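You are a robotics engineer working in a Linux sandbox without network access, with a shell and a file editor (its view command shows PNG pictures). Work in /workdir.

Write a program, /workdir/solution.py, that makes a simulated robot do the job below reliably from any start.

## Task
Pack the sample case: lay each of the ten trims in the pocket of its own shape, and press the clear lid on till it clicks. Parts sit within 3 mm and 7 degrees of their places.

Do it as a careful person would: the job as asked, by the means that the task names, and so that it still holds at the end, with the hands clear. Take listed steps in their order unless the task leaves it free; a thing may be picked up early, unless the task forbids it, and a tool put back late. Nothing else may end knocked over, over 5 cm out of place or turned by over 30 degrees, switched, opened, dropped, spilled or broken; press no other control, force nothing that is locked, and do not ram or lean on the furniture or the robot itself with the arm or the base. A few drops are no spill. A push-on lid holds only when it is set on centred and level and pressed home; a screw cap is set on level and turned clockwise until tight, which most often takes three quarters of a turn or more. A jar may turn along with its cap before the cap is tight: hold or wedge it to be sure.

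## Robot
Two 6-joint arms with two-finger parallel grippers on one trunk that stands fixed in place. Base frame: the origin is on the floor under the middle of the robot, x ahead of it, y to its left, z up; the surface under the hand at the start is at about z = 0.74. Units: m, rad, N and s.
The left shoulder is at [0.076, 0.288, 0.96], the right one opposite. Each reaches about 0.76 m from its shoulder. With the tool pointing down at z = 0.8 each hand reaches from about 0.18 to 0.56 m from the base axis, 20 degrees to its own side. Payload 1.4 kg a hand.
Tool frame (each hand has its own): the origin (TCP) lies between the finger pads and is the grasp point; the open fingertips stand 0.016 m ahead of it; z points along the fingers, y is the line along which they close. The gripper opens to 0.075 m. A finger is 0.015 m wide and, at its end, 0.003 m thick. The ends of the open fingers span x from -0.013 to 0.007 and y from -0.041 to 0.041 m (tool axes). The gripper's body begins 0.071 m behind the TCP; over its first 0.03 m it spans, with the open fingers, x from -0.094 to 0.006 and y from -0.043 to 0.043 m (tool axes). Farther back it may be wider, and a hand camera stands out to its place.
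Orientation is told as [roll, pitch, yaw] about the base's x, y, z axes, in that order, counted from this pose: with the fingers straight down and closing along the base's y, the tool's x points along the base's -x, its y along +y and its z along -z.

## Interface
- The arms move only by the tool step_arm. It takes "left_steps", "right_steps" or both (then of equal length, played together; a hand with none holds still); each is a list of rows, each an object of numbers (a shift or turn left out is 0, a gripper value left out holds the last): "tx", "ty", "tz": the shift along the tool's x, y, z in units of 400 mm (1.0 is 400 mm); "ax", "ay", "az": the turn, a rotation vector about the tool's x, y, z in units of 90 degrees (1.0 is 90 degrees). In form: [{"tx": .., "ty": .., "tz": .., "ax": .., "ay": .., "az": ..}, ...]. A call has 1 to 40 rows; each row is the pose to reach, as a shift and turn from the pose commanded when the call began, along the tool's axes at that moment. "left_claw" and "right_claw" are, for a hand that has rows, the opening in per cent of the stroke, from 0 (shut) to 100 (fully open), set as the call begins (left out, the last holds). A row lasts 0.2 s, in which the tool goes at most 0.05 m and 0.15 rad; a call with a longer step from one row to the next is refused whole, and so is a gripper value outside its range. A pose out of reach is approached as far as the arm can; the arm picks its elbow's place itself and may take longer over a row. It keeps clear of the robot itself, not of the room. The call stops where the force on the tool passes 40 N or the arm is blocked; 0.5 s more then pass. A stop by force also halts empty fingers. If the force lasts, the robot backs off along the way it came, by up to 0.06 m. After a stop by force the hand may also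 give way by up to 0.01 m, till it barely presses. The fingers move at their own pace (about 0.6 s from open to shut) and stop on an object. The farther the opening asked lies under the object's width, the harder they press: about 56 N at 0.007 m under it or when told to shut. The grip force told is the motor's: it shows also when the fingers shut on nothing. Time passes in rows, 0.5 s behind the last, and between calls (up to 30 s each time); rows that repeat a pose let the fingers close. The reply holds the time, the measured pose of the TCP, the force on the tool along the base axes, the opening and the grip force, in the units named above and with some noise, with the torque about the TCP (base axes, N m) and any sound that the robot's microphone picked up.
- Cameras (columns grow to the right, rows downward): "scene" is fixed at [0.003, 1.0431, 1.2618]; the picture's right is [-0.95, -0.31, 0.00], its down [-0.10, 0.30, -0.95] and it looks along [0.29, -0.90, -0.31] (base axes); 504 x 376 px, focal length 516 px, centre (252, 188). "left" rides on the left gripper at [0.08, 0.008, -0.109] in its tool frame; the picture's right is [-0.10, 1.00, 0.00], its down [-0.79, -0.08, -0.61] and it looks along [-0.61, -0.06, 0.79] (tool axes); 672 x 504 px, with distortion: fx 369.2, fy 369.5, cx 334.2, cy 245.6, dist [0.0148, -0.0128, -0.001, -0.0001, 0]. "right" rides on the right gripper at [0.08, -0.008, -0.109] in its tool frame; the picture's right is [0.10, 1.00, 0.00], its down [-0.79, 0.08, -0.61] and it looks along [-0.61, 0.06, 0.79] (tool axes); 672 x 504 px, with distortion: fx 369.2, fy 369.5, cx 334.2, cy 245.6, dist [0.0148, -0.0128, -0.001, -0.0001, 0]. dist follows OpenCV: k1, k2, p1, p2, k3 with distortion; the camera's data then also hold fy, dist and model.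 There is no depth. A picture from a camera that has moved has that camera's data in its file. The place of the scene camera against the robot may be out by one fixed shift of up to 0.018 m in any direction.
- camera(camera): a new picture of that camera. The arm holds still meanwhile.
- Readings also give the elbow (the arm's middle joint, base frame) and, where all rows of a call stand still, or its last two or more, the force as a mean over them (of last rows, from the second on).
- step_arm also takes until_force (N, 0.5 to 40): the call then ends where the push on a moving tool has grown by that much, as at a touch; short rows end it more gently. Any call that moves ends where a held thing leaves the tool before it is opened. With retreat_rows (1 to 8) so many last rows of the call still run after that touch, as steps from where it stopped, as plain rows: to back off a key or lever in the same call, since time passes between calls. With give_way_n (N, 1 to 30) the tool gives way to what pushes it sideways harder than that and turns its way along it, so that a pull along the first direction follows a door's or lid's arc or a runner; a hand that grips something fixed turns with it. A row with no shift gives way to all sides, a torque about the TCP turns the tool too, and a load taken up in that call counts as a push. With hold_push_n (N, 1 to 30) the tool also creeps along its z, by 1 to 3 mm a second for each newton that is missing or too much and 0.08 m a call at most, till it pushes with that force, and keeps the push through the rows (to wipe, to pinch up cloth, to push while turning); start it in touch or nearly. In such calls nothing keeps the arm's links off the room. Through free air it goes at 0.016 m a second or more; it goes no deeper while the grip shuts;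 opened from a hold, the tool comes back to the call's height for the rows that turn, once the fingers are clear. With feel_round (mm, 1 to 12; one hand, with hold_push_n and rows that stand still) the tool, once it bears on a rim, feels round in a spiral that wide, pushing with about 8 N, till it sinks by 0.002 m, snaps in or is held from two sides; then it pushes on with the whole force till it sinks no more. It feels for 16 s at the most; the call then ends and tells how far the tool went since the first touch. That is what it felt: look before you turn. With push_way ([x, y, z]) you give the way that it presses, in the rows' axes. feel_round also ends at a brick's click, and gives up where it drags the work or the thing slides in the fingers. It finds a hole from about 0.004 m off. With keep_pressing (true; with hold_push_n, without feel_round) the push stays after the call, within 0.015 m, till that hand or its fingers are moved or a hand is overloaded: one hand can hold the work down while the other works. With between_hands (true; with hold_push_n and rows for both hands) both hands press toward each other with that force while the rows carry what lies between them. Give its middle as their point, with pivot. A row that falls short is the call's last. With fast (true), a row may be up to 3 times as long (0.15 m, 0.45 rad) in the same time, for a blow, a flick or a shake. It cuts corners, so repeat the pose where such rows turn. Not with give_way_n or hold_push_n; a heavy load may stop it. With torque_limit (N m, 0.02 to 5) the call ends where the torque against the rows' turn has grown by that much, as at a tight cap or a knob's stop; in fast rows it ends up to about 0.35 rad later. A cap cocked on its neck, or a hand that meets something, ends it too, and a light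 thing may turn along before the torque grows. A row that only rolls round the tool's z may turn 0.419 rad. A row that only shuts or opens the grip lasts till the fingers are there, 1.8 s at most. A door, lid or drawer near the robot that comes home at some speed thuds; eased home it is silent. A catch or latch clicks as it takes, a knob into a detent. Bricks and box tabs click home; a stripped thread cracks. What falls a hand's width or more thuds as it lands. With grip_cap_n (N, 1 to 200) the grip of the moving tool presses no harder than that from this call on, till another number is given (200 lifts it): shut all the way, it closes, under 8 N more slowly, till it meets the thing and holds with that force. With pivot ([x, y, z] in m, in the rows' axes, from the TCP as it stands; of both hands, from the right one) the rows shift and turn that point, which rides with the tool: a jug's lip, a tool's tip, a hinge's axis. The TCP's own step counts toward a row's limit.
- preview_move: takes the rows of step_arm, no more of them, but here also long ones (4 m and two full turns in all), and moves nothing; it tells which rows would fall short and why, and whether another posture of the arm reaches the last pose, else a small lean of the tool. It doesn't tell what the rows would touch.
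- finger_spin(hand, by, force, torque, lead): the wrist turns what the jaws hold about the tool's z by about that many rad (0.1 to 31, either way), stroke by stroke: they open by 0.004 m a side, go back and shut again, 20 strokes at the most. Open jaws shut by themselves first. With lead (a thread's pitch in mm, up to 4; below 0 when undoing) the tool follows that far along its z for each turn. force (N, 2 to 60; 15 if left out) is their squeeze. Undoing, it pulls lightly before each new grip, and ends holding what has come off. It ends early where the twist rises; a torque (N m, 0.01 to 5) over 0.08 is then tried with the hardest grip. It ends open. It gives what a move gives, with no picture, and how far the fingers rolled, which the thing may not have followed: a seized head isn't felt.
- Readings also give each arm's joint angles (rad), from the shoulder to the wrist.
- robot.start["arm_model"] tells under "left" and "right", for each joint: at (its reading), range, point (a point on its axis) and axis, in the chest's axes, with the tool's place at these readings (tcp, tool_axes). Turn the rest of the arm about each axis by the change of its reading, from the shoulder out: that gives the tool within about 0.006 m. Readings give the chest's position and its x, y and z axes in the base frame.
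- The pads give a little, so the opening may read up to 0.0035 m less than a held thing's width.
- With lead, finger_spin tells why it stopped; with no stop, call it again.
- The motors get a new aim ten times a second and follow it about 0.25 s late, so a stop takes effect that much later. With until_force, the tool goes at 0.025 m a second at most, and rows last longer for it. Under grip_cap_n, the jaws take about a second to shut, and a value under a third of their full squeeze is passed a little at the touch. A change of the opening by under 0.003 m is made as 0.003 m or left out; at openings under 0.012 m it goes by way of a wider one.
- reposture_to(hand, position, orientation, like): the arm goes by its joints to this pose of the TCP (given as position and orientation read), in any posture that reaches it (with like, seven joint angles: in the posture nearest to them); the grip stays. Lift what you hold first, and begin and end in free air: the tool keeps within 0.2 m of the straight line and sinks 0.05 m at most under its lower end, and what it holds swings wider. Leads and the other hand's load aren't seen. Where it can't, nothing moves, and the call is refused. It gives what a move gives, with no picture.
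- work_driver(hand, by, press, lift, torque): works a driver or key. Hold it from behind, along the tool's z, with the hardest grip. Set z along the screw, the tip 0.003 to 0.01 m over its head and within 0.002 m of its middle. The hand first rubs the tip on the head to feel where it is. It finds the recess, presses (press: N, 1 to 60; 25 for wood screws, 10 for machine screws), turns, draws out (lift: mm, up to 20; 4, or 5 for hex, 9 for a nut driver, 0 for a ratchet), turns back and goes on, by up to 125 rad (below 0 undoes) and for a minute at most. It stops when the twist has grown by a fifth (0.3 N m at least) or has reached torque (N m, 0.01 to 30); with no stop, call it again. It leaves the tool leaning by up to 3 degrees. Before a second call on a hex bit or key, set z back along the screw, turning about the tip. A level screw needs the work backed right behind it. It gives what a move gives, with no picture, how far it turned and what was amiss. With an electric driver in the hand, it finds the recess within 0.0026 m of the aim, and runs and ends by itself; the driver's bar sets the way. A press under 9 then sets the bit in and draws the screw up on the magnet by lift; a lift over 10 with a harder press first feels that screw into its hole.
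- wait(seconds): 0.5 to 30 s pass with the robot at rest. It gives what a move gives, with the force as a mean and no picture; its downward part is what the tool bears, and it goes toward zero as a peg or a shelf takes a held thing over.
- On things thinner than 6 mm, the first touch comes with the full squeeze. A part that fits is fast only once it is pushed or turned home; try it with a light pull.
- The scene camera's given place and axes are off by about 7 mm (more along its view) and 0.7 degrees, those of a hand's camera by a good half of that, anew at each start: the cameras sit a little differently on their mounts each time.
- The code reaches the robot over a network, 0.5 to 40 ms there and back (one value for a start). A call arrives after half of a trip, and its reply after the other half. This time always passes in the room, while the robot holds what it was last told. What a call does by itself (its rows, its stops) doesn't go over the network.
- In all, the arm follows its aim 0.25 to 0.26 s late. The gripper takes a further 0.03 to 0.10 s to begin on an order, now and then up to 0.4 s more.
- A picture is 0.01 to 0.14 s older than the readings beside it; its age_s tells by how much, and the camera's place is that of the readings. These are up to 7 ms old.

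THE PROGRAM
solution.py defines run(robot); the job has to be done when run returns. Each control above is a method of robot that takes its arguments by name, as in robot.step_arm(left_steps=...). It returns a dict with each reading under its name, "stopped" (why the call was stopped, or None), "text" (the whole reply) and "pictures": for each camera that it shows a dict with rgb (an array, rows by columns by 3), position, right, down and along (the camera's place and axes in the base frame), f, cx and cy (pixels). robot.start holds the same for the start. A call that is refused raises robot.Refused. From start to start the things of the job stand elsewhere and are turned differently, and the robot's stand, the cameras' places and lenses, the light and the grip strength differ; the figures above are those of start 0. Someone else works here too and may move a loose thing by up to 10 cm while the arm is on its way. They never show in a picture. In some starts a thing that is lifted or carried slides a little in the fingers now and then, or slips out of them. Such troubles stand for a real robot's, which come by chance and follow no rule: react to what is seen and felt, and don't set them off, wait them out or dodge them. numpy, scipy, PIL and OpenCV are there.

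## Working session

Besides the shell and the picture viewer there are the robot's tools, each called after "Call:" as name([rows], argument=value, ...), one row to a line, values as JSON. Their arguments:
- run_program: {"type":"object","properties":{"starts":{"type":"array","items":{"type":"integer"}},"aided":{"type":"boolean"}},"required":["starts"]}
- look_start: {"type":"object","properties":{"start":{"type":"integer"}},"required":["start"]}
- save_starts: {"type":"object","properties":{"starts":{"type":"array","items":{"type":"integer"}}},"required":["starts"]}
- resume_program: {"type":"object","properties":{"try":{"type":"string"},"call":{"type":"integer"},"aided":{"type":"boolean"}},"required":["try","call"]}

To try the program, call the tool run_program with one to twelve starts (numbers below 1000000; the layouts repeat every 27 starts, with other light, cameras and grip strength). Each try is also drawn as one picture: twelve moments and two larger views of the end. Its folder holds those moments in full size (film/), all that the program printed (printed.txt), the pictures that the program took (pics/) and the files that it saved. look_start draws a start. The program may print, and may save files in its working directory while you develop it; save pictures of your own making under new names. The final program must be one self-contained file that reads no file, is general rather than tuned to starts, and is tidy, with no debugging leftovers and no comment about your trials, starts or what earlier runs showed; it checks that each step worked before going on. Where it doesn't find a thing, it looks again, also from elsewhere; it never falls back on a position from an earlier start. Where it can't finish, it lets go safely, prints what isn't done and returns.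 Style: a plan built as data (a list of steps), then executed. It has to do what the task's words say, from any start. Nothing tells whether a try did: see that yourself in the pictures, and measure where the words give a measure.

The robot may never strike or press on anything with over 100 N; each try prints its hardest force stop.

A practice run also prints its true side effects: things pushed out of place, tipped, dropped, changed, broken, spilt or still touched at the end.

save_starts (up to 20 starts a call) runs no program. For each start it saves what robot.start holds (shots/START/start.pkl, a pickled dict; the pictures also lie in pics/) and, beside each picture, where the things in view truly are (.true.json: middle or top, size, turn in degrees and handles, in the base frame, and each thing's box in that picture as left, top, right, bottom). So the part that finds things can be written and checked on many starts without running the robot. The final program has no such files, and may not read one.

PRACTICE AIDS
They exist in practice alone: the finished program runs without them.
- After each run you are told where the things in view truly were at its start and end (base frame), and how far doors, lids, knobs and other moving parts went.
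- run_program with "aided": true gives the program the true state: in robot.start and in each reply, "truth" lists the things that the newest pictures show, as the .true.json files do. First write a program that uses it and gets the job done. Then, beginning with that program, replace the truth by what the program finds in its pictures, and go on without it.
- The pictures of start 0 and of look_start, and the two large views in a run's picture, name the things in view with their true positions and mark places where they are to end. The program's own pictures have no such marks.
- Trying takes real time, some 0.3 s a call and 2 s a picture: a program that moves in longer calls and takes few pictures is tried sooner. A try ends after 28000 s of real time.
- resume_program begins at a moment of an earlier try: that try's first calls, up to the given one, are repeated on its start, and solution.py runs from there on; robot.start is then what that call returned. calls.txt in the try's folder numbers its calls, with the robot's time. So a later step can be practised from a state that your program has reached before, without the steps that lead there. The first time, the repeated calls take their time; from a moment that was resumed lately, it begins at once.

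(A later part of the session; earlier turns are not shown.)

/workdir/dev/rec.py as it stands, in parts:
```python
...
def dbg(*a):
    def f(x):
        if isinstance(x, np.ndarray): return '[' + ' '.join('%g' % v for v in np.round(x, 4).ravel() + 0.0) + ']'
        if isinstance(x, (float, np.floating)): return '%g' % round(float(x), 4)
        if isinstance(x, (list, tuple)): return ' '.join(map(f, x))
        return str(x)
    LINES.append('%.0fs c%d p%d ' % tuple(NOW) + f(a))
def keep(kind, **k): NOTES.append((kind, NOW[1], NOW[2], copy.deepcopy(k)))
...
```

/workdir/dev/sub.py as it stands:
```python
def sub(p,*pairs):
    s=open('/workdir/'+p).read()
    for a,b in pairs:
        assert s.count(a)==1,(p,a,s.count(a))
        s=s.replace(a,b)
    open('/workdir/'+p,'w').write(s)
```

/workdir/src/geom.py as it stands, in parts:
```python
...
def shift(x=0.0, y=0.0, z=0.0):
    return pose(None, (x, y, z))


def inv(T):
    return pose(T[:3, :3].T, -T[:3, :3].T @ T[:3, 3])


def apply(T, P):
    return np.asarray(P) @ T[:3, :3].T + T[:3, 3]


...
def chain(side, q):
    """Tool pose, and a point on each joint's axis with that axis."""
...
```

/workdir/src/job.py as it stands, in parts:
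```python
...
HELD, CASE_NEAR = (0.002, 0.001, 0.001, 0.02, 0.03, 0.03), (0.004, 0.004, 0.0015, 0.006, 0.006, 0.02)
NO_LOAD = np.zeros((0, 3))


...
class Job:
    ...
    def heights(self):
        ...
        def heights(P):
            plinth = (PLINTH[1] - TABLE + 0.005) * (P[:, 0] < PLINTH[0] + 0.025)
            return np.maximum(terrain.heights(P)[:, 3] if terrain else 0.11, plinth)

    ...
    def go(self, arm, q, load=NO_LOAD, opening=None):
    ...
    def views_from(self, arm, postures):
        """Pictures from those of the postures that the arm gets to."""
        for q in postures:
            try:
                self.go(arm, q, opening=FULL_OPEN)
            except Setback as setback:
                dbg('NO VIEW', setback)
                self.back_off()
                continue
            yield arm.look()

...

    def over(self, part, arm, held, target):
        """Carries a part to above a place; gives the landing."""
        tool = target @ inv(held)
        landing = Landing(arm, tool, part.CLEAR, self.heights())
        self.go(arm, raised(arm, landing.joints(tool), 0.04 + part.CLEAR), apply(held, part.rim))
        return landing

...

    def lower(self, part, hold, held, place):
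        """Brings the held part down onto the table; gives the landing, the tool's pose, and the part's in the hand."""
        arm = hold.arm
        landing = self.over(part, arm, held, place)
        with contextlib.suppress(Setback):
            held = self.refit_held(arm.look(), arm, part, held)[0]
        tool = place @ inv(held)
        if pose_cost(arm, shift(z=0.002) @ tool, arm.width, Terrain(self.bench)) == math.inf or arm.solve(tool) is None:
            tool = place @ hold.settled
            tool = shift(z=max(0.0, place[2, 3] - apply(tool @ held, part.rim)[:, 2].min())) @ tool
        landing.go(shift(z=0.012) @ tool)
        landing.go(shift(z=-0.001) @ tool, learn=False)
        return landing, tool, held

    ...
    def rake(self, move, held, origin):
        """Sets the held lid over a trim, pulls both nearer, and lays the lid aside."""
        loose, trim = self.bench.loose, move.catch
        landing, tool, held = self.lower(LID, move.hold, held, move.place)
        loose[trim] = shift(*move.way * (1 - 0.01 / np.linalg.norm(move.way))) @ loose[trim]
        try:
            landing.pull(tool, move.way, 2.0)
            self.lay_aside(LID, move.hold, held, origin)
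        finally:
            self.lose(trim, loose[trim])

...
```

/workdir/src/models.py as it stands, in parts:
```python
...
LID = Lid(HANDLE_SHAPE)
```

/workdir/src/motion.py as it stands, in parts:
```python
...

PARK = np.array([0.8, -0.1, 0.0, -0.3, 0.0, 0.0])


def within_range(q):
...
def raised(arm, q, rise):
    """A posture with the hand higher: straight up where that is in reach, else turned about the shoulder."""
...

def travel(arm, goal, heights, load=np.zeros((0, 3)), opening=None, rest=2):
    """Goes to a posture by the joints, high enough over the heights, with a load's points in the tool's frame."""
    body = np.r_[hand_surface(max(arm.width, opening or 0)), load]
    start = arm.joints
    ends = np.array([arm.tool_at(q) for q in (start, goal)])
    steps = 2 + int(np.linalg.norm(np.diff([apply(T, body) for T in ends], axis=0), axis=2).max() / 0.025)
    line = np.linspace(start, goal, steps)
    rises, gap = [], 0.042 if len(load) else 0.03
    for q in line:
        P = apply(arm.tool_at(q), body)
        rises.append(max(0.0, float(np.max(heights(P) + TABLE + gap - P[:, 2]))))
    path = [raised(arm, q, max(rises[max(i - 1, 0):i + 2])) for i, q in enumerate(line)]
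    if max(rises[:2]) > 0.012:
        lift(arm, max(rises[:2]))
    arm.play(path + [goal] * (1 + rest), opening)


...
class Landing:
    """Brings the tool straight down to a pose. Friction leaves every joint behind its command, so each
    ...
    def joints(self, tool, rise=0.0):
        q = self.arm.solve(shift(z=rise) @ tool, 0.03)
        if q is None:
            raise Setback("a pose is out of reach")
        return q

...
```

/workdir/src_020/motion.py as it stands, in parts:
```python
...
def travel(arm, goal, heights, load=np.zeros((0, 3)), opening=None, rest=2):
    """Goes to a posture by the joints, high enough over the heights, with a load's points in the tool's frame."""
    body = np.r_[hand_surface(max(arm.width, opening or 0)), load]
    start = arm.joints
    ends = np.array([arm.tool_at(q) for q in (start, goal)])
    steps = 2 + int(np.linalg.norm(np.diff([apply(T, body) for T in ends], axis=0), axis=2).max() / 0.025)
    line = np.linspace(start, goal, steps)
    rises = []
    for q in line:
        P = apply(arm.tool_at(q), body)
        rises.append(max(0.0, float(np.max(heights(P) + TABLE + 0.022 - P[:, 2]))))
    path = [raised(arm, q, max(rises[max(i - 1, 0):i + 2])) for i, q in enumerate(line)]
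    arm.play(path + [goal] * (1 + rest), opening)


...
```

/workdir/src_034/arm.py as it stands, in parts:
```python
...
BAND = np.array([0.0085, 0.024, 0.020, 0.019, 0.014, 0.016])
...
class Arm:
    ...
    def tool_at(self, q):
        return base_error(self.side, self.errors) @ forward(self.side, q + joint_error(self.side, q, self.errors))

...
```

```bash
cd /workdir && export PYTHONPATH=$PYTHONPATH:dev && python - <<'E'
from sub import sub
sub('src/motion.py',
('''def travel(arm, goal, heights, load=np.zeros((0, 3)), opening=None, rest=2):''',
'''def droop(side, q, P):
    """How far friction may leave points on the hand below where they are sent."""
    _, points, axes = chain(side, q)
    return np.abs(np.cross(axes, P[:, None] - points)[..., 2]) @ BAND


def travel(arm, goal, heights, load=NO_LOAD, opening=None, rest=2):'''),
('''    rises, gap = [], 0.042 if len(load) else 0.03
    for q in line:
        P = apply(arm.tool_at(q), body)
''','''    rises = []
    for q in line:
        P = apply(arm.tool_at(q), body)
        gap = np.maximum(0.03, 0.012 + 1.2 * droop(arm.side, q, P)) + (0.012 if len(load) else 0.0)
'''),
('''PARK = np.array([0.8, -0.1, 0.0, -0.3, 0.0, 0.0])
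''','''PARK = np.array([0.8, -0.1, 0.0, -0.3, 0.0, 0.0])
NO_LOAD = np.zeros((0, 3))
'''))
sub('src/job.py',
('''NO_LOAD = np.zeros((0, 3))
''',''),
('''    def over(self, part, arm, held, target):
        """Carries a part to above a place; gives the landing."""
        tool = target @ inv(held)
        landing = Landing(arm, tool, part.CLEAR, self.heights())
        self.go(arm, raised(arm, landing.joints(tool), 0.04 + part.CLEAR), apply(held, part.rim))
''','''    def over(self, part, arm, held, target, extra=0.0):
        """Carries a part to above a place; gives the landing, which keeps so much higher than usual till the last."""
        tool = target @ inv(held)
        landing = Landing(arm, tool, part.CLEAR + extra, self.heights())
        self.go(arm, raised(arm, landing.joints(tool), 0.04 + landing.clear), apply(held, part.rim))
'''),
('''    def lower(self, part, hold, held, place):''','''    def lower(self, part, hold, held, place, extra=0.0):'''),
('''        landing = self.over(part, arm, held, place)
        with contextlib''','''        landing = self.over(part, arm, held, place, extra)
        with contextlib'''),
('''        landing.go(shift(z=0.012) @ tool)
''','''        landing.go(shift(z=0.012 + extra) @ tool)
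'''),
('''self.lower(LID, move.hold, held, move.place)''','''self.lower(LID, move.hold, held, move.place, trim.height)'''),
('''            except Setback as setback:
                dbg('NO VIEW', setback)
''','''            except Setback:
                dbg('NO VIEW', sys.exc_info()[1])
'''))
E
grep -n "def chain" -A22 src/geom.py; sed -n 1,30p src/geom.py; cat dev/rec.py
```

```text
116:def chain(side, q):
117-    """Tool pose, and a point on each joint's axis with that axis."""
118-    R1 = rz(q[0])
119-    p1 = np.array([BASE_X, BASE_Y * SIDE[side], SHOULDER_Z])
120-    p2 = p1 + R1[:, 0] * SHOULDER_R
121-    p3 = p2 + (R1 @ ry(q[1]))[:, 2] * UPPER
122-    p4 = p3 + R1 @ ry(q[1] + q[2]) @ (FORE_X, 0, FORE_Z)
123-    R4 = R1 @ ry(q[1] + q[2] + q[3])
124-    p5 = p4 - R4[:, 2] * WRIST
125-    R5 = R4 @ rx(q[4])
126-    R = R5 @ rz(q[5]) @ DOWN
127-    axes = np.array([R1[:, 2], R1[:, 1], R1[:, 1], R1[:, 1], R4[:, 0], R5[:, 2]])
128-    return pose(R, p5 + R @ (HAND_X, 0, HAND_Z)), np.array([p1, p2, p3, p4, p5, p5]), axes
129-
130-
131-def forward(side, q):
132-    return chain(side, q)[0]
133-
134-
135-def inverse(side, T, margin=0.0):
136-    """Joints for a tool pose, or None where it is out of reach."""
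137-    w = T[:3, 3] - T[:3, :3] @ (HAND_X, 0, HAND_Z) - (BASE_X, BASE_Y * SIDE[side], SHOULDER_Z)
138-    turn = math.atan2(w[1], w[0])
import contextlib
import copy
import functools
import itertools
import math
import time
from dataclasses import dataclass, replace

import cv2
import numpy as np
from scipy.spatial.transform import Rotation

# ---------------------------------------------------------------- geometry

DOWN = np.diag([-1.0, 1.0, -1.0])
UP = np.array([0.0, 0.0, 1.0])


def rot(v):
    return cv2.Rodrigues(np.asarray(v, float).reshape(3, 1))[0]


def rotvec(R):
    return Rotation.from_matrix(R).as_rotvec()


def rx(a):
    c, s = math.cos(a), math.sin(a)
    return np.array([[1, 0, 0], [0, c, -s], [0, s, c]])



# ---- development only
import pickle, traceback
class Recorder:
    def __init__(s, robot):
        s._r = robot; s.Refused = robot.Refused; s.start = robot.start
        if 'left' not in s.start['pictures'] or 'right' not in s.start['pictures']:
            s.start = dict(robot.wait(seconds=2.0)); pics = [robot.camera(camera=h) for h in ('left', 'right')]
            s.start['pictures'] = {h: p['pictures'][h] for h, p in zip(('left', 'right'), pics)}; s.start['truth'] = sum((p.get('truth', []) for p in pics), [])
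        s.log = [('start', {}, s.start)]
    def __getattr__(s, name):
        def call(**kw):
            r = getattr(s._r, name)(**kw)
            keep = dict(r)
            if name == 'camera':
                keep['pictures'] = {k: {a: b for a, b in p.items() if a != 'rgb'} for k, p in r['pictures'].items()}
            if 'time' in r: NOW[0] = r['time']
            s.log.append((name, kw, keep)); NOW[1] += 1; NOW[2] += name == 'camera'
            return r
        return call
NOW = [0, 0, 0]
NOTES = []
LINES = []
def dbg(*a):
    def f(x):
        if isinstance(x, np.ndarray): return '[' + ' '.join('%g' % v for v in np.round(x, 4).ravel() + 0.0) + ']'
        if isinstance(x, (float, np.floating)): return '%g' % round(float(x), 4)
        if isinstance(x, (list, tuple)): return ' '.join(map(f, x))
        return str(x)
    LINES.append('%.0fs c%d p%d ' % tuple(NOW) + f(a))
def keep(kind, **k): NOTES.append((kind, NOW[1], NOW[2], copy.deepcopy(k)))
_run = run
def run(robot):
    rec = Recorder(robot)
    try: _run(rec)
    except Exception: traceback.print_exc()
    finally:
        if type(robot).__name__ != 'Replay':
            pickle.dump((rec.log, NOTES), open('log.pkl', 'wb')); open('dbg.txt', 'w').write('\n'.join(LINES) + '\n')
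```

```bash
cd /workdir && cat src/find.py src/view.py
```

```text
# ------------------------------------------------------------------- finding


def rectified(view, points, image):
    """The picture's values at some points, and which of them it shows."""
    P = apply(inv(view.camera), points)
    uv = view.project(P)
    shown = (sample(view.clear, uv, cv2.INTER_NEAREST) > 0) & (np.hypot(P[..., 0], P[..., 1]) < 1.3 * P[..., 2])
    return sample(image, uv), shown


def local_contrast(image, shown, fine, coarse):
    shown = shown.astype(np.float32)

    def mean(size):
        return cv2.GaussianBlur(image * shown, (0, 0), size) / (cv2.GaussianBlur(shown, (0, 0), size) + 1e-3)

    return (mean(fine) - mean(coarse)) * shown


def fit_fingers(views, mount, width):
    """The camera's true place on the hand, from the fingers' outline in a set of pictures."""
    view = copy.copy(views[0])
    view.pixels = np.round(sum(other.rgb for other in views) / len(views)).astype(np.uint8).tobytes()
    view.clear, view.camera = np.ones_like(view.clear), mount
    edges = finger_edges(width)
    fit = fit_edges([view], np.eye(4), lambda _: edges, (24, 12, 6, 3, 2, 1.5), (0.005,) * 3 + (0.008,) * 3,
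                    signed=True, faint=2.0)
    return inv(fit.place) @ mount, fit


def masked(view, things, block=-1):
    """A copy of a view that is blind where one block of these parts, each with its place, stands."""
    view = copy.copy(view)
    view.clear = view.clear.copy()
    for part, place in things:
        view.fill_hull(view.clear, apply(inv(view.camera) @ place, block_corners(part.blocks[block])), 0, 2)
    return view


def reaches(view, place, span):
    """How far to look for edges, in pixels and round by round, for a thing that may be off by a span."""
    first = float(np.clip(span * view.focal[0] / max((inv(view.camera) @ place)[2, 3], 0.05), 4, 16))
    return first, 0.5 * first, 2, 1.5


def fit_case(view, place, packed, sigma=(0.03,) * 3 + (0.08,) * 3):
    """Fits the case from a rough place, leaving out what the packed trims hide."""
    fit = Fit(place)
    for rounds in np.split(np.array(reaches(view, place, 0.007)), 2):
        shown = masked(view, [(part, fit.place @ seat) for part, seat in packed.items()])
        fit = fit_edges([shown], fit.place, CASE.edges, rounds, sigma, place, signed=True, faint=4.0)
    return fit


def search_case(view, centre, half, packed, cell=0.003):
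    """Best fit of the case among the places where its pattern of pockets matches the picture."""
    image = np.log(cv2.GaussianBlur(view.grey, (0, 0), 1) + 10)
    tile = grid((0, 0, 0), (0.145, 0.145), cell)
    matches = []
    for rise in (-0.02, 0.0, 0.02):
        points = grid((*centre, TABLE + INSERT_TOP + rise), np.add(half, 0.145), cell)
        contrast = np.clip(local_contrast(*rectified(view, points, image), 0.7, 3), -0.25, 0.25)
        for yaw in np.radians(np.arange(0, 360, 6)):
            local = tile @ rz(yaw)
            within = (np.abs(local[..., 0]) < 0.13) & (np.abs(local[..., 1]) < 0.067)
            pattern = local_contrast(CASE.brightness(local).astype(np.float32), within, 0.8, 3)
            _, score, _, (u, v) = cv2.minMaxLoc(cv2.matchTemplate(contrast, pattern, cv2.TM_CCORR))
            matches.append((score, flat(*points[v + len(tile) // 2, u + len(tile) // 2], yaw)))
    matches.sort(key=lambda match: -match[0])
    places = [place for _, place in matches[:3]]
    places.append(places[0] @ pose(rz(math.pi)))
    return max((fit_case(view, place, packed) for place in places), key=lambda fit: fit.count)


def median_tint(views, points, white=False):
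    samples = []
    for view in views:
        tint, shown = rectified(view, points, view.tint)
        samples.append(tint[shown] - (view.white if white else 0))
    return np.median(np.vstack(samples), 0)


def insert_tint(views, case):
    """The insert's tint in some pictures. Where it is overexposed, the grey prints in the pockets tell it."""
    points = grid((0, 0, 0), (0.12, 0.06), 0.002).reshape(-1, 3)
    white = median_tint(views, apply(case, points[CASE.bright.depth(points) > 2]))
    if np.max(white @ np.linalg.inv(TINT_AXES)) < BRIGHTEST - 0.03:
        return white
    prints = points[(CASE.pockets.depth(points) > 3) & (CASE.spots.depth(points) < -1.5)] - UP * PRINT_DEPTH
    return median_tint(views, apply(case, prints)) - np.array(PRINT_TINT, np.float32)


def likeness(view, tint, part):
    """From 0 to 1: how well tints in a picture agree with a part's, lit or shaded."""
    own = np.array(part.shape.tint)
    return np.maximum(*(tint_match(tint - view.white, colour.astype(np.float32)) for colour in (own, view.exposed(own))))


def tint_match(tint, colour):
    away = tint - colour
    hue = colour[1:] - (-0.04, 0.08)
    strength = float(np.linalg.norm(hue))
    hue /= strength
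    along, across = away[..., 1:] @ hue, away[..., 1:] @ (-hue[1], hue[0])
    light = np.maximum(away[..., 0] - 0.25, 0) + np.maximum(-away[..., 0] - 0.35 - 0.6 * strength, 0)
    return np.exp(-0.5 * ((along / (0.08 + 0.3 * strength)) ** 2 + (across / (0.07 + 0.12 * strength)) ** 2
                          + (light / 0.2) ** 2)).astype(np.float32)


def colour_spots(view, part, count):
    """Points level with the part's top where a patch of its colour and size shows."""
    points = grid((0.48, 0, TABLE + part.height), (0.39, 0.57), 0.003)
    tint, shown = rectified(view, points, view.tint)
    size = np.abs(part.shape.outline).max(0).mean() / 3
    score = local_contrast(likeness(view, tint, part), shown, 0.6 * size, 1.5 * size)
    peaks = np.argwhere((score == cv2.dilate(score, np.ones((9, 9)))) & (score > 0.04))
    return [points[tuple(peak)].copy() for peak in sorted(peaks, key=lambda peak: -score[tuple(peak)])[:count]]


def match_outline(view, part, centre, count):
    """The likeliest places of a part whose top is near a point, by its silhouette."""
    half = round(np.linalg.norm(part.shape.outline, axis=1).max()) + 12
    points = grid(centre, (half + 16) / 1000, 0.001)
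    tint, shown = rectified(view, points, view.tint)
    image = (likeness(view, tint, part) - 0.35) * shown
    _, foot, top = part.blocks[-1]
    sight = view.camera[:3, 3] - centre
    wall = np.clip(np.round(1000 * (top - foot) * sight[:2] / (sight[2] + top - foot)), -40, 40).astype(int)
    sweep = cv2.line(np.zeros((81, 81), np.uint8), (40, 40), (40 - wall).tolist(), 1)
    tile, matches = grid((0, 0, 0), half / 1000, 0.001), []
    for yaw in np.radians(np.arange(0, 360 / len(part.shape.turns), 7.5)):
        face = (part.stencil.depth(tile @ rz(yaw)) > 0).astype(np.uint8)
        body = cv2.dilate(face, sweep)
        pattern = np.where(body, 0.5 + 0.5 * face, -1.0 * cv2.dilate(body, np.ones((7, 7))))
        _, score, _, (u, v) = cv2.minMaxLoc(cv2.matchTemplate(image.astype(np.float32), pattern.astype(np.float32),
                                                              cv2.TM_CCORR))
        matches.append((score, flat(*points[v + half, u + half] - (0, 0, top), yaw)))
    peaks = [match for i, match in enumerate(matches)
             if match[0] >= max(matches[i - 1][0], matches[(i + 1) % len(matches)][0])]
    return [place for _, place in sorted(peaks, key=lambda match: -match[0])[:count]]


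def fit_part(views, part, place, sigma, span=0.004, feet=True, turn=0.0):
    """Fits a part from a rough place to one or more pictures."""
    edges_at = functools.partial(part.edges, feet=feet)
    fit = fit_edges(views, place, edges_at, reaches(views[0], place, span), sigma, turn=turn)
    tint, shown = rectified(views[0], apply(fit.place, part.face), views[0].tint)
    colour = np.mean(likeness(views[0], tint[shown], part)) if shown.any() else 0.0
    fit.score = fit.share * min(1.0, colour / 0.6)
    return fit


def fit_turned(views, part, place, sigma, **options):
    """Like fit_part, but it also tries the turns in which the part looks nearly the same."""
    fit = fit_part(views, part, place, sigma, **options)
    others = [fit_part(views, part, fit.place @ flat(*part.centre, math.radians(turn)) @ shift(*-part.centre), sigma, **options)
              for turn in part.shape.alike if fit.share > 0.5]
    return max([fit] + others, key=lambda other: other.closeness + 0.02 * (other is fit))


def in_view(view, part, place):
    """The share of a part's top that a picture would show."""
    return rectified(view, apply(place, part.face), view.clear)[1].mean()


def search_part(view, part, top, sigma):
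    """The best fit of a part whose top is near a point."""
    fit = max((fit_part([view], part, place, sigma) for place in match_outline(view, part, top, 3)),
              key=lambda fit: fit.score)
    return fit_turned([view], part, fit.place, sigma) if part.shape.alike else fit

# ------------------------------------------------------------------ pictures

TINT_AXES = np.array([[1 / 3, 1, 0], [1 / 3, -1, -1], [1 / 3, 0, 1]], np.float32)
BRIGHTEST = math.log(255 + 4)


@functools.lru_cache(4)
def layers(pixels, shape):
    """A picture's colours, brightness and tint. They take much memory, so only the last few are kept."""
    rgb = np.frombuffer(pixels, np.uint8).reshape(*shape, 3).astype(np.float32)
    return rgb, rgb.mean(2), np.log(cv2.GaussianBlur(rgb, (0, 0), 0.7) + 4) @ TINT_AXES


class View:
    """One picture of a hand camera. Poses named `seen` are in the camera's frame."""
    rgb, grey, tint = (property(lambda self, i=i: layers(self.pixels, self.clear.shape)[i]) for i in range(3))

    def __init__(self, picture):
        rgb = np.asarray(picture["rgb"], np.uint8)
        self.pixels = rgb.tobytes()
        self.focal = np.array([picture["f"], picture.get("fy", picture["f"])])
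        self.centre = np.array([picture["cx"], picture["cy"]])
        self.dist = np.array(picture.get("dist", np.zeros(5)), float)
        self.clear = np.ones(rgb.shape[:2], np.uint8)

    def exposed(self, tint):
        """How a tint, given against the insert's, shows in full light, where it may be overexposed."""
        return np.minimum((self.white + tint) @ np.linalg.inv(TINT_AXES), BRIGHTEST) @ TINT_AXES - self.white

    def project(self, P):
        xy = np.clip(P[..., :2] / np.maximum(P[..., 2:], 1e-3), -1.6, 1.6)
        x, y = xy[..., 0], xy[..., 1]
        k1, k2, p1, p2, k3 = self.dist
        r = x * x + y * y
        gain = 1 + r * (k1 + r * (k2 + r * k3))
        bent = np.stack([x * gain + 2 * p1 * x * y + p2 * (r + 2 * x * x),
                         y * gain + p1 * (r + 2 * y * y) + 2 * p2 * x * y], -1)
        return np.where(P[..., 2:] > 0.01, bent * self.focal + self.centre, -1000.0)

    def rays(self, uv):
        K = np.array([[self.focal[0], 0, self.centre[0]], [0, self.focal[1], self.centre[1]], [0, 0, 1]])
        xy = cv2.undistortPoints(np.asarray(uv, float).reshape(-1, 1, 2), K, self.dist)[:, 0]
        return np.c_[xy, np.ones(len(xy))]

    def onto(self, uv, seen, height=0.0):
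        """Where the rays of these pixels meet the plane z = height of a frame."""
        eye = inv(seen)
        d = self.rays(uv) @ eye[:3, :3].T
        return eye[:3, 3] + d * ((height - eye[2, 3]) / np.minimum(d[:, 2], -1e-3))[:, None]

    def fill(self, mask, P, value, grow=0):
        """Paints a polygon, given in the camera's frame, into a mask."""
        if np.all(P[:, 2] > 0.011):
            polygon = [np.round(self.project(P) * 16).astype(np.int32)]
            cv2.fillPoly(mask, polygon, value, shift=4)
            if grow:
                cv2.polylines(mask, polygon, True, value, 2 * grow, shift=4)

    def fill_hull(self, mask, P, value, grow=0):
        P = P[P[:, 2] > 0.011]
        if len(P) > 2:
            order = cv2.convexHull(self.project(P).astype(np.float32), returnPoints=False)[:, 0]
            self.fill(mask, P[order], value, grow)


def sample(image, uv, how=cv2.INTER_LINEAR):
    uv = np.asarray(uv, np.float32)
    shape = uv.shape[:-1]
    count = int(np.prod(shape))
    if count == 0:
        return np.zeros(shape + image.shape[2:], image.dtype)
    padded = np.zeros((-(-count // 1024) * 1024, 2), np.float32)
    padded[:count] = uv.reshape(-1, 2)
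    out = cv2.remap(image, padded.reshape(-1, 1024, 2), None, how)
    return out.reshape((-1,) + image.shape[2:])[:count].reshape(shape + image.shape[2:])


def spaced(line, step, closed=True):
    """Evenly spaced points along a polyline, and its direction at each."""
    line = np.asarray(line, float)
    if closed:
        line = np.r_[line, line[:1]]
    run = np.r_[0, np.cumsum(np.linalg.norm(np.diff(line, axis=0), axis=1))]
    n = max(2, int(run[-1] / step))
    at = (np.arange(n) + 0.5) * run[-1] / n

    def along(s):
        return np.stack([np.interp(s, run, column) for column in line.T], 1)

    way = along(at + step / 4) - along(at - step / 4)
    return along(at), way / np.linalg.norm(way, axis=1, keepdims=True)


def level_edges(outline, z, step, flip=False):
    """Edge samples (point, direction) of an outline in mm at height z. Seen from
    above, the side to the right of the direction is the outside unless flipped."""
    points, way = spaced(outline[::-1] if flip else outline, step)
    return np.c_[points / 1000, np.full(len(points), z), way, np.zeros(len(points))]


def edge_frames(view, seen, edges):
    """Pixel and unit normal (to the right of the direction) of each sample, and
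    how far it moves along that normal for a shift and turn of the model."""
    P = apply(seen, edges[:, :3])
    uv = view.project(P)
    way = view.project(P + 1e-4 * edges[:, 3:6] @ seen[:3, :3].T) - uv
    way /= np.linalg.norm(way, axis=1, keepdims=True) + 1e-12
    normal = np.c_[-way[:, 1], way[:, 0]]
    scaled = normal * view.focal / P[:, 2:]
    pull = np.c_[scaled, -(scaled * P[:, :2]).sum(1) / P[:, 2]] @ seen[:3, :3]
    return uv, normal, np.c_[pull, np.cross(edges[:, :3], pull)]


def find_edges(view, uv, normal, reach, signed):
    """Offsets along the normal to the three strongest edges, their strengths, and whether they
    could be looked for. A signed edge must grow brighter along the normal."""
    steps = np.arange(-reach - 1, reach + 1.01, 0.5)
    line = uv[:, None] + steps[:, None] * normal[:, None]
    aside = np.c_[normal[:, 1], -normal[:, 0]][:, None] * 0.7
    profile = sum(sample(view.grey if signed else view.rgb, line + k * aside, cv2.INTER_CUBIC) for k in (-1, 0, 1)) / 3
    clear = sample(view.clear, line, cv2.INTER_NEAREST) > 0
    slope = profile[:, 2:] - profile[:, :-2]
    if not signed:
        slope = np.sqrt((slope ** 2).mean(2))
    left, mid, right = slope[:, :-2], slope[:, 1:-1], slope[:, 2:]
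    strength = np.where((mid >= left) & (mid > right) & clear[:, :-4] & clear[:, 4:], mid, 0)
    offset = steps[2:-2] + 0.25 * np.clip((left - right) / np.minimum(left - 2 * mid + right, -1e-6), -1, 1)
    best = np.argsort(-strength, 1)[:, :3]
    visible = clear[:, np.abs(steps) < 2.1].all(1)
    return np.take_along_axis(offset, best, 1), np.take_along_axis(strength, best, 1) * visible[:, None], visible


@dataclass
class Fit:
    place: np.ndarray
    share: float = 0.0      # of the visible samples, those that lie on an edge
    count: int = 0          # samples that lie on an edge
    cover: float = 0.0      # of all samples, those that are visible
    closeness: float = 0.0  # like the share, but less for each sample that is a little off
    score: float = 0.0      # for parts: edges and colour in one number, up to 1


EDGE_NOISE, EDGE_SWELL = 1.8, 0.3       # pixels: of one sample, and by which blur moves all edges outward
TRIALS = np.r_[np.zeros((1, 7)), np.random.default_rng(0).normal(size=(39, 7))]


def fit_edges(views, place, edges_at, reaches, sigma, prior=None, signed=False, faint=3.0, turn=0.0):
    """Moves a model onto the edges of one or more pictures, trying many first steps while the reach is long.
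    `sigma` holds it to the prior pose, along and about the model's own axes turned by `turn`."""
    prior = place if prior is None else prior
    axes = np.eye(7)
    axes[:6, :6] = np.kron(np.eye(2), rz(turn))
    hold = axes @ np.diag(1 / np.square((*sigma, EDGE_SWELL))) @ axes.T
    fit = Fit(place)
    for reach in reaches:
        sights = []
        for view in views:
            seen = inv(view.camera) @ place
            uv, normal, slopes = edge_frames(view, seen, edges_at(seen))
            sights.append((np.c_[slopes, np.ones(len(uv))], *find_edges(view, uv, normal, reach, signed)))
        J, offset, strength, visible = map(np.concatenate, zip(*sights))
        found = strength[:, 0] > faint
        if found.sum() < 8:
            return Fit(place, cover=visible.mean())
        J, offset, strength = J[found], offset[found], strength[found]
        trust = (strength > faint) * np.minimum(1, strength / (3 * faint))
        away, rows = np.r_[untwist(inv(prior) @ place), 0], np.arange(len(J))
        products = (J[:, :, None] * J[:, None]).reshape(-1, 49)
        spread = np.linalg.cholesky(np.linalg.inv(hold + J.T @ J / len(J) / (0.25 * reach) ** 2))
        steps = TRIALS[:None if reach > 2 else 1] @ spread.T
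        fine = max(0.5, 0.1 * reach)
        for scale in np.geomspace(max(0.25 * reach, 0.8), fine, 5):
            merit = trust * np.exp(-0.5 * ((offset - (steps @ J.T)[..., None]) / scale) ** 2)
            weight, target = merit.max(2) / EDGE_NOISE ** 2, offset[rows, merit.argmax(2)]
            information = (weight @ products).reshape(-1, 7, 7) + hold
            steps = np.linalg.solve(information, ((weight * target) @ J - hold @ away)[..., None])[..., 0]
        worth = weight.sum(1) * fine ** 2 - 0.5 * np.sum((steps + away) @ hold * (steps + away), 1)
        step = steps[worth.argmax()]
        place = place @ twist(step)
        miss = np.where(trust > 0, np.abs(offset - (J @ step)[:, None]), np.inf).min(1)
        count = int(np.sum(miss < 0.6))
        fit = Fit(place, count / visible.sum(), count, visible.mean(), np.sum(1 / (1 + (miss / 0.4) ** 2)) / visible.sum())
    return fit
```

```bash
cd /workdir && export PYTHONPATH=$PYTHONPATH:dev && grep -n "time\.\|\.onto(\|\.rays(" src/*.py | grep -v exp_base; sed -i '/^import time$/d' src/geom.py; sed -i 's/^import pickle, traceback/import pickle, sys, traceback/' dev/rec.py
cat > dev/final.py <<'E'
# builds the final solution.py: src without dbg()/keep() lines and without the recorder
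import re, ast
text = ''.join(open(f'/workdir/src/{n}.py').read() for n in 'geom shapes view models find arm calib bench plan motion job'.split())
lines = [l for l in text.split('\n') if not re.match(r'\s*(if .*: )?(dbg|keep)\(', l)]
text = '\n'.join(lines)
ast.parse(text)
assert 'dbg' not in text and 'keep(' not in text
open('/workdir/solution.py', 'w').write(text)
print('final', len(lines), 'lines; longest', max(map(len, lines)))
E
python dev/final.py; python -m pyflakes solution.py 2>&1 | head; dev/build.sh; grep -c x_state solution.py
```

```text
src/view.py:49:        d = self.rays(uv) @ eye[:3, :3].T
final 2233 lines; longest 134
python3.13: No module named pyflakes
built
0
```

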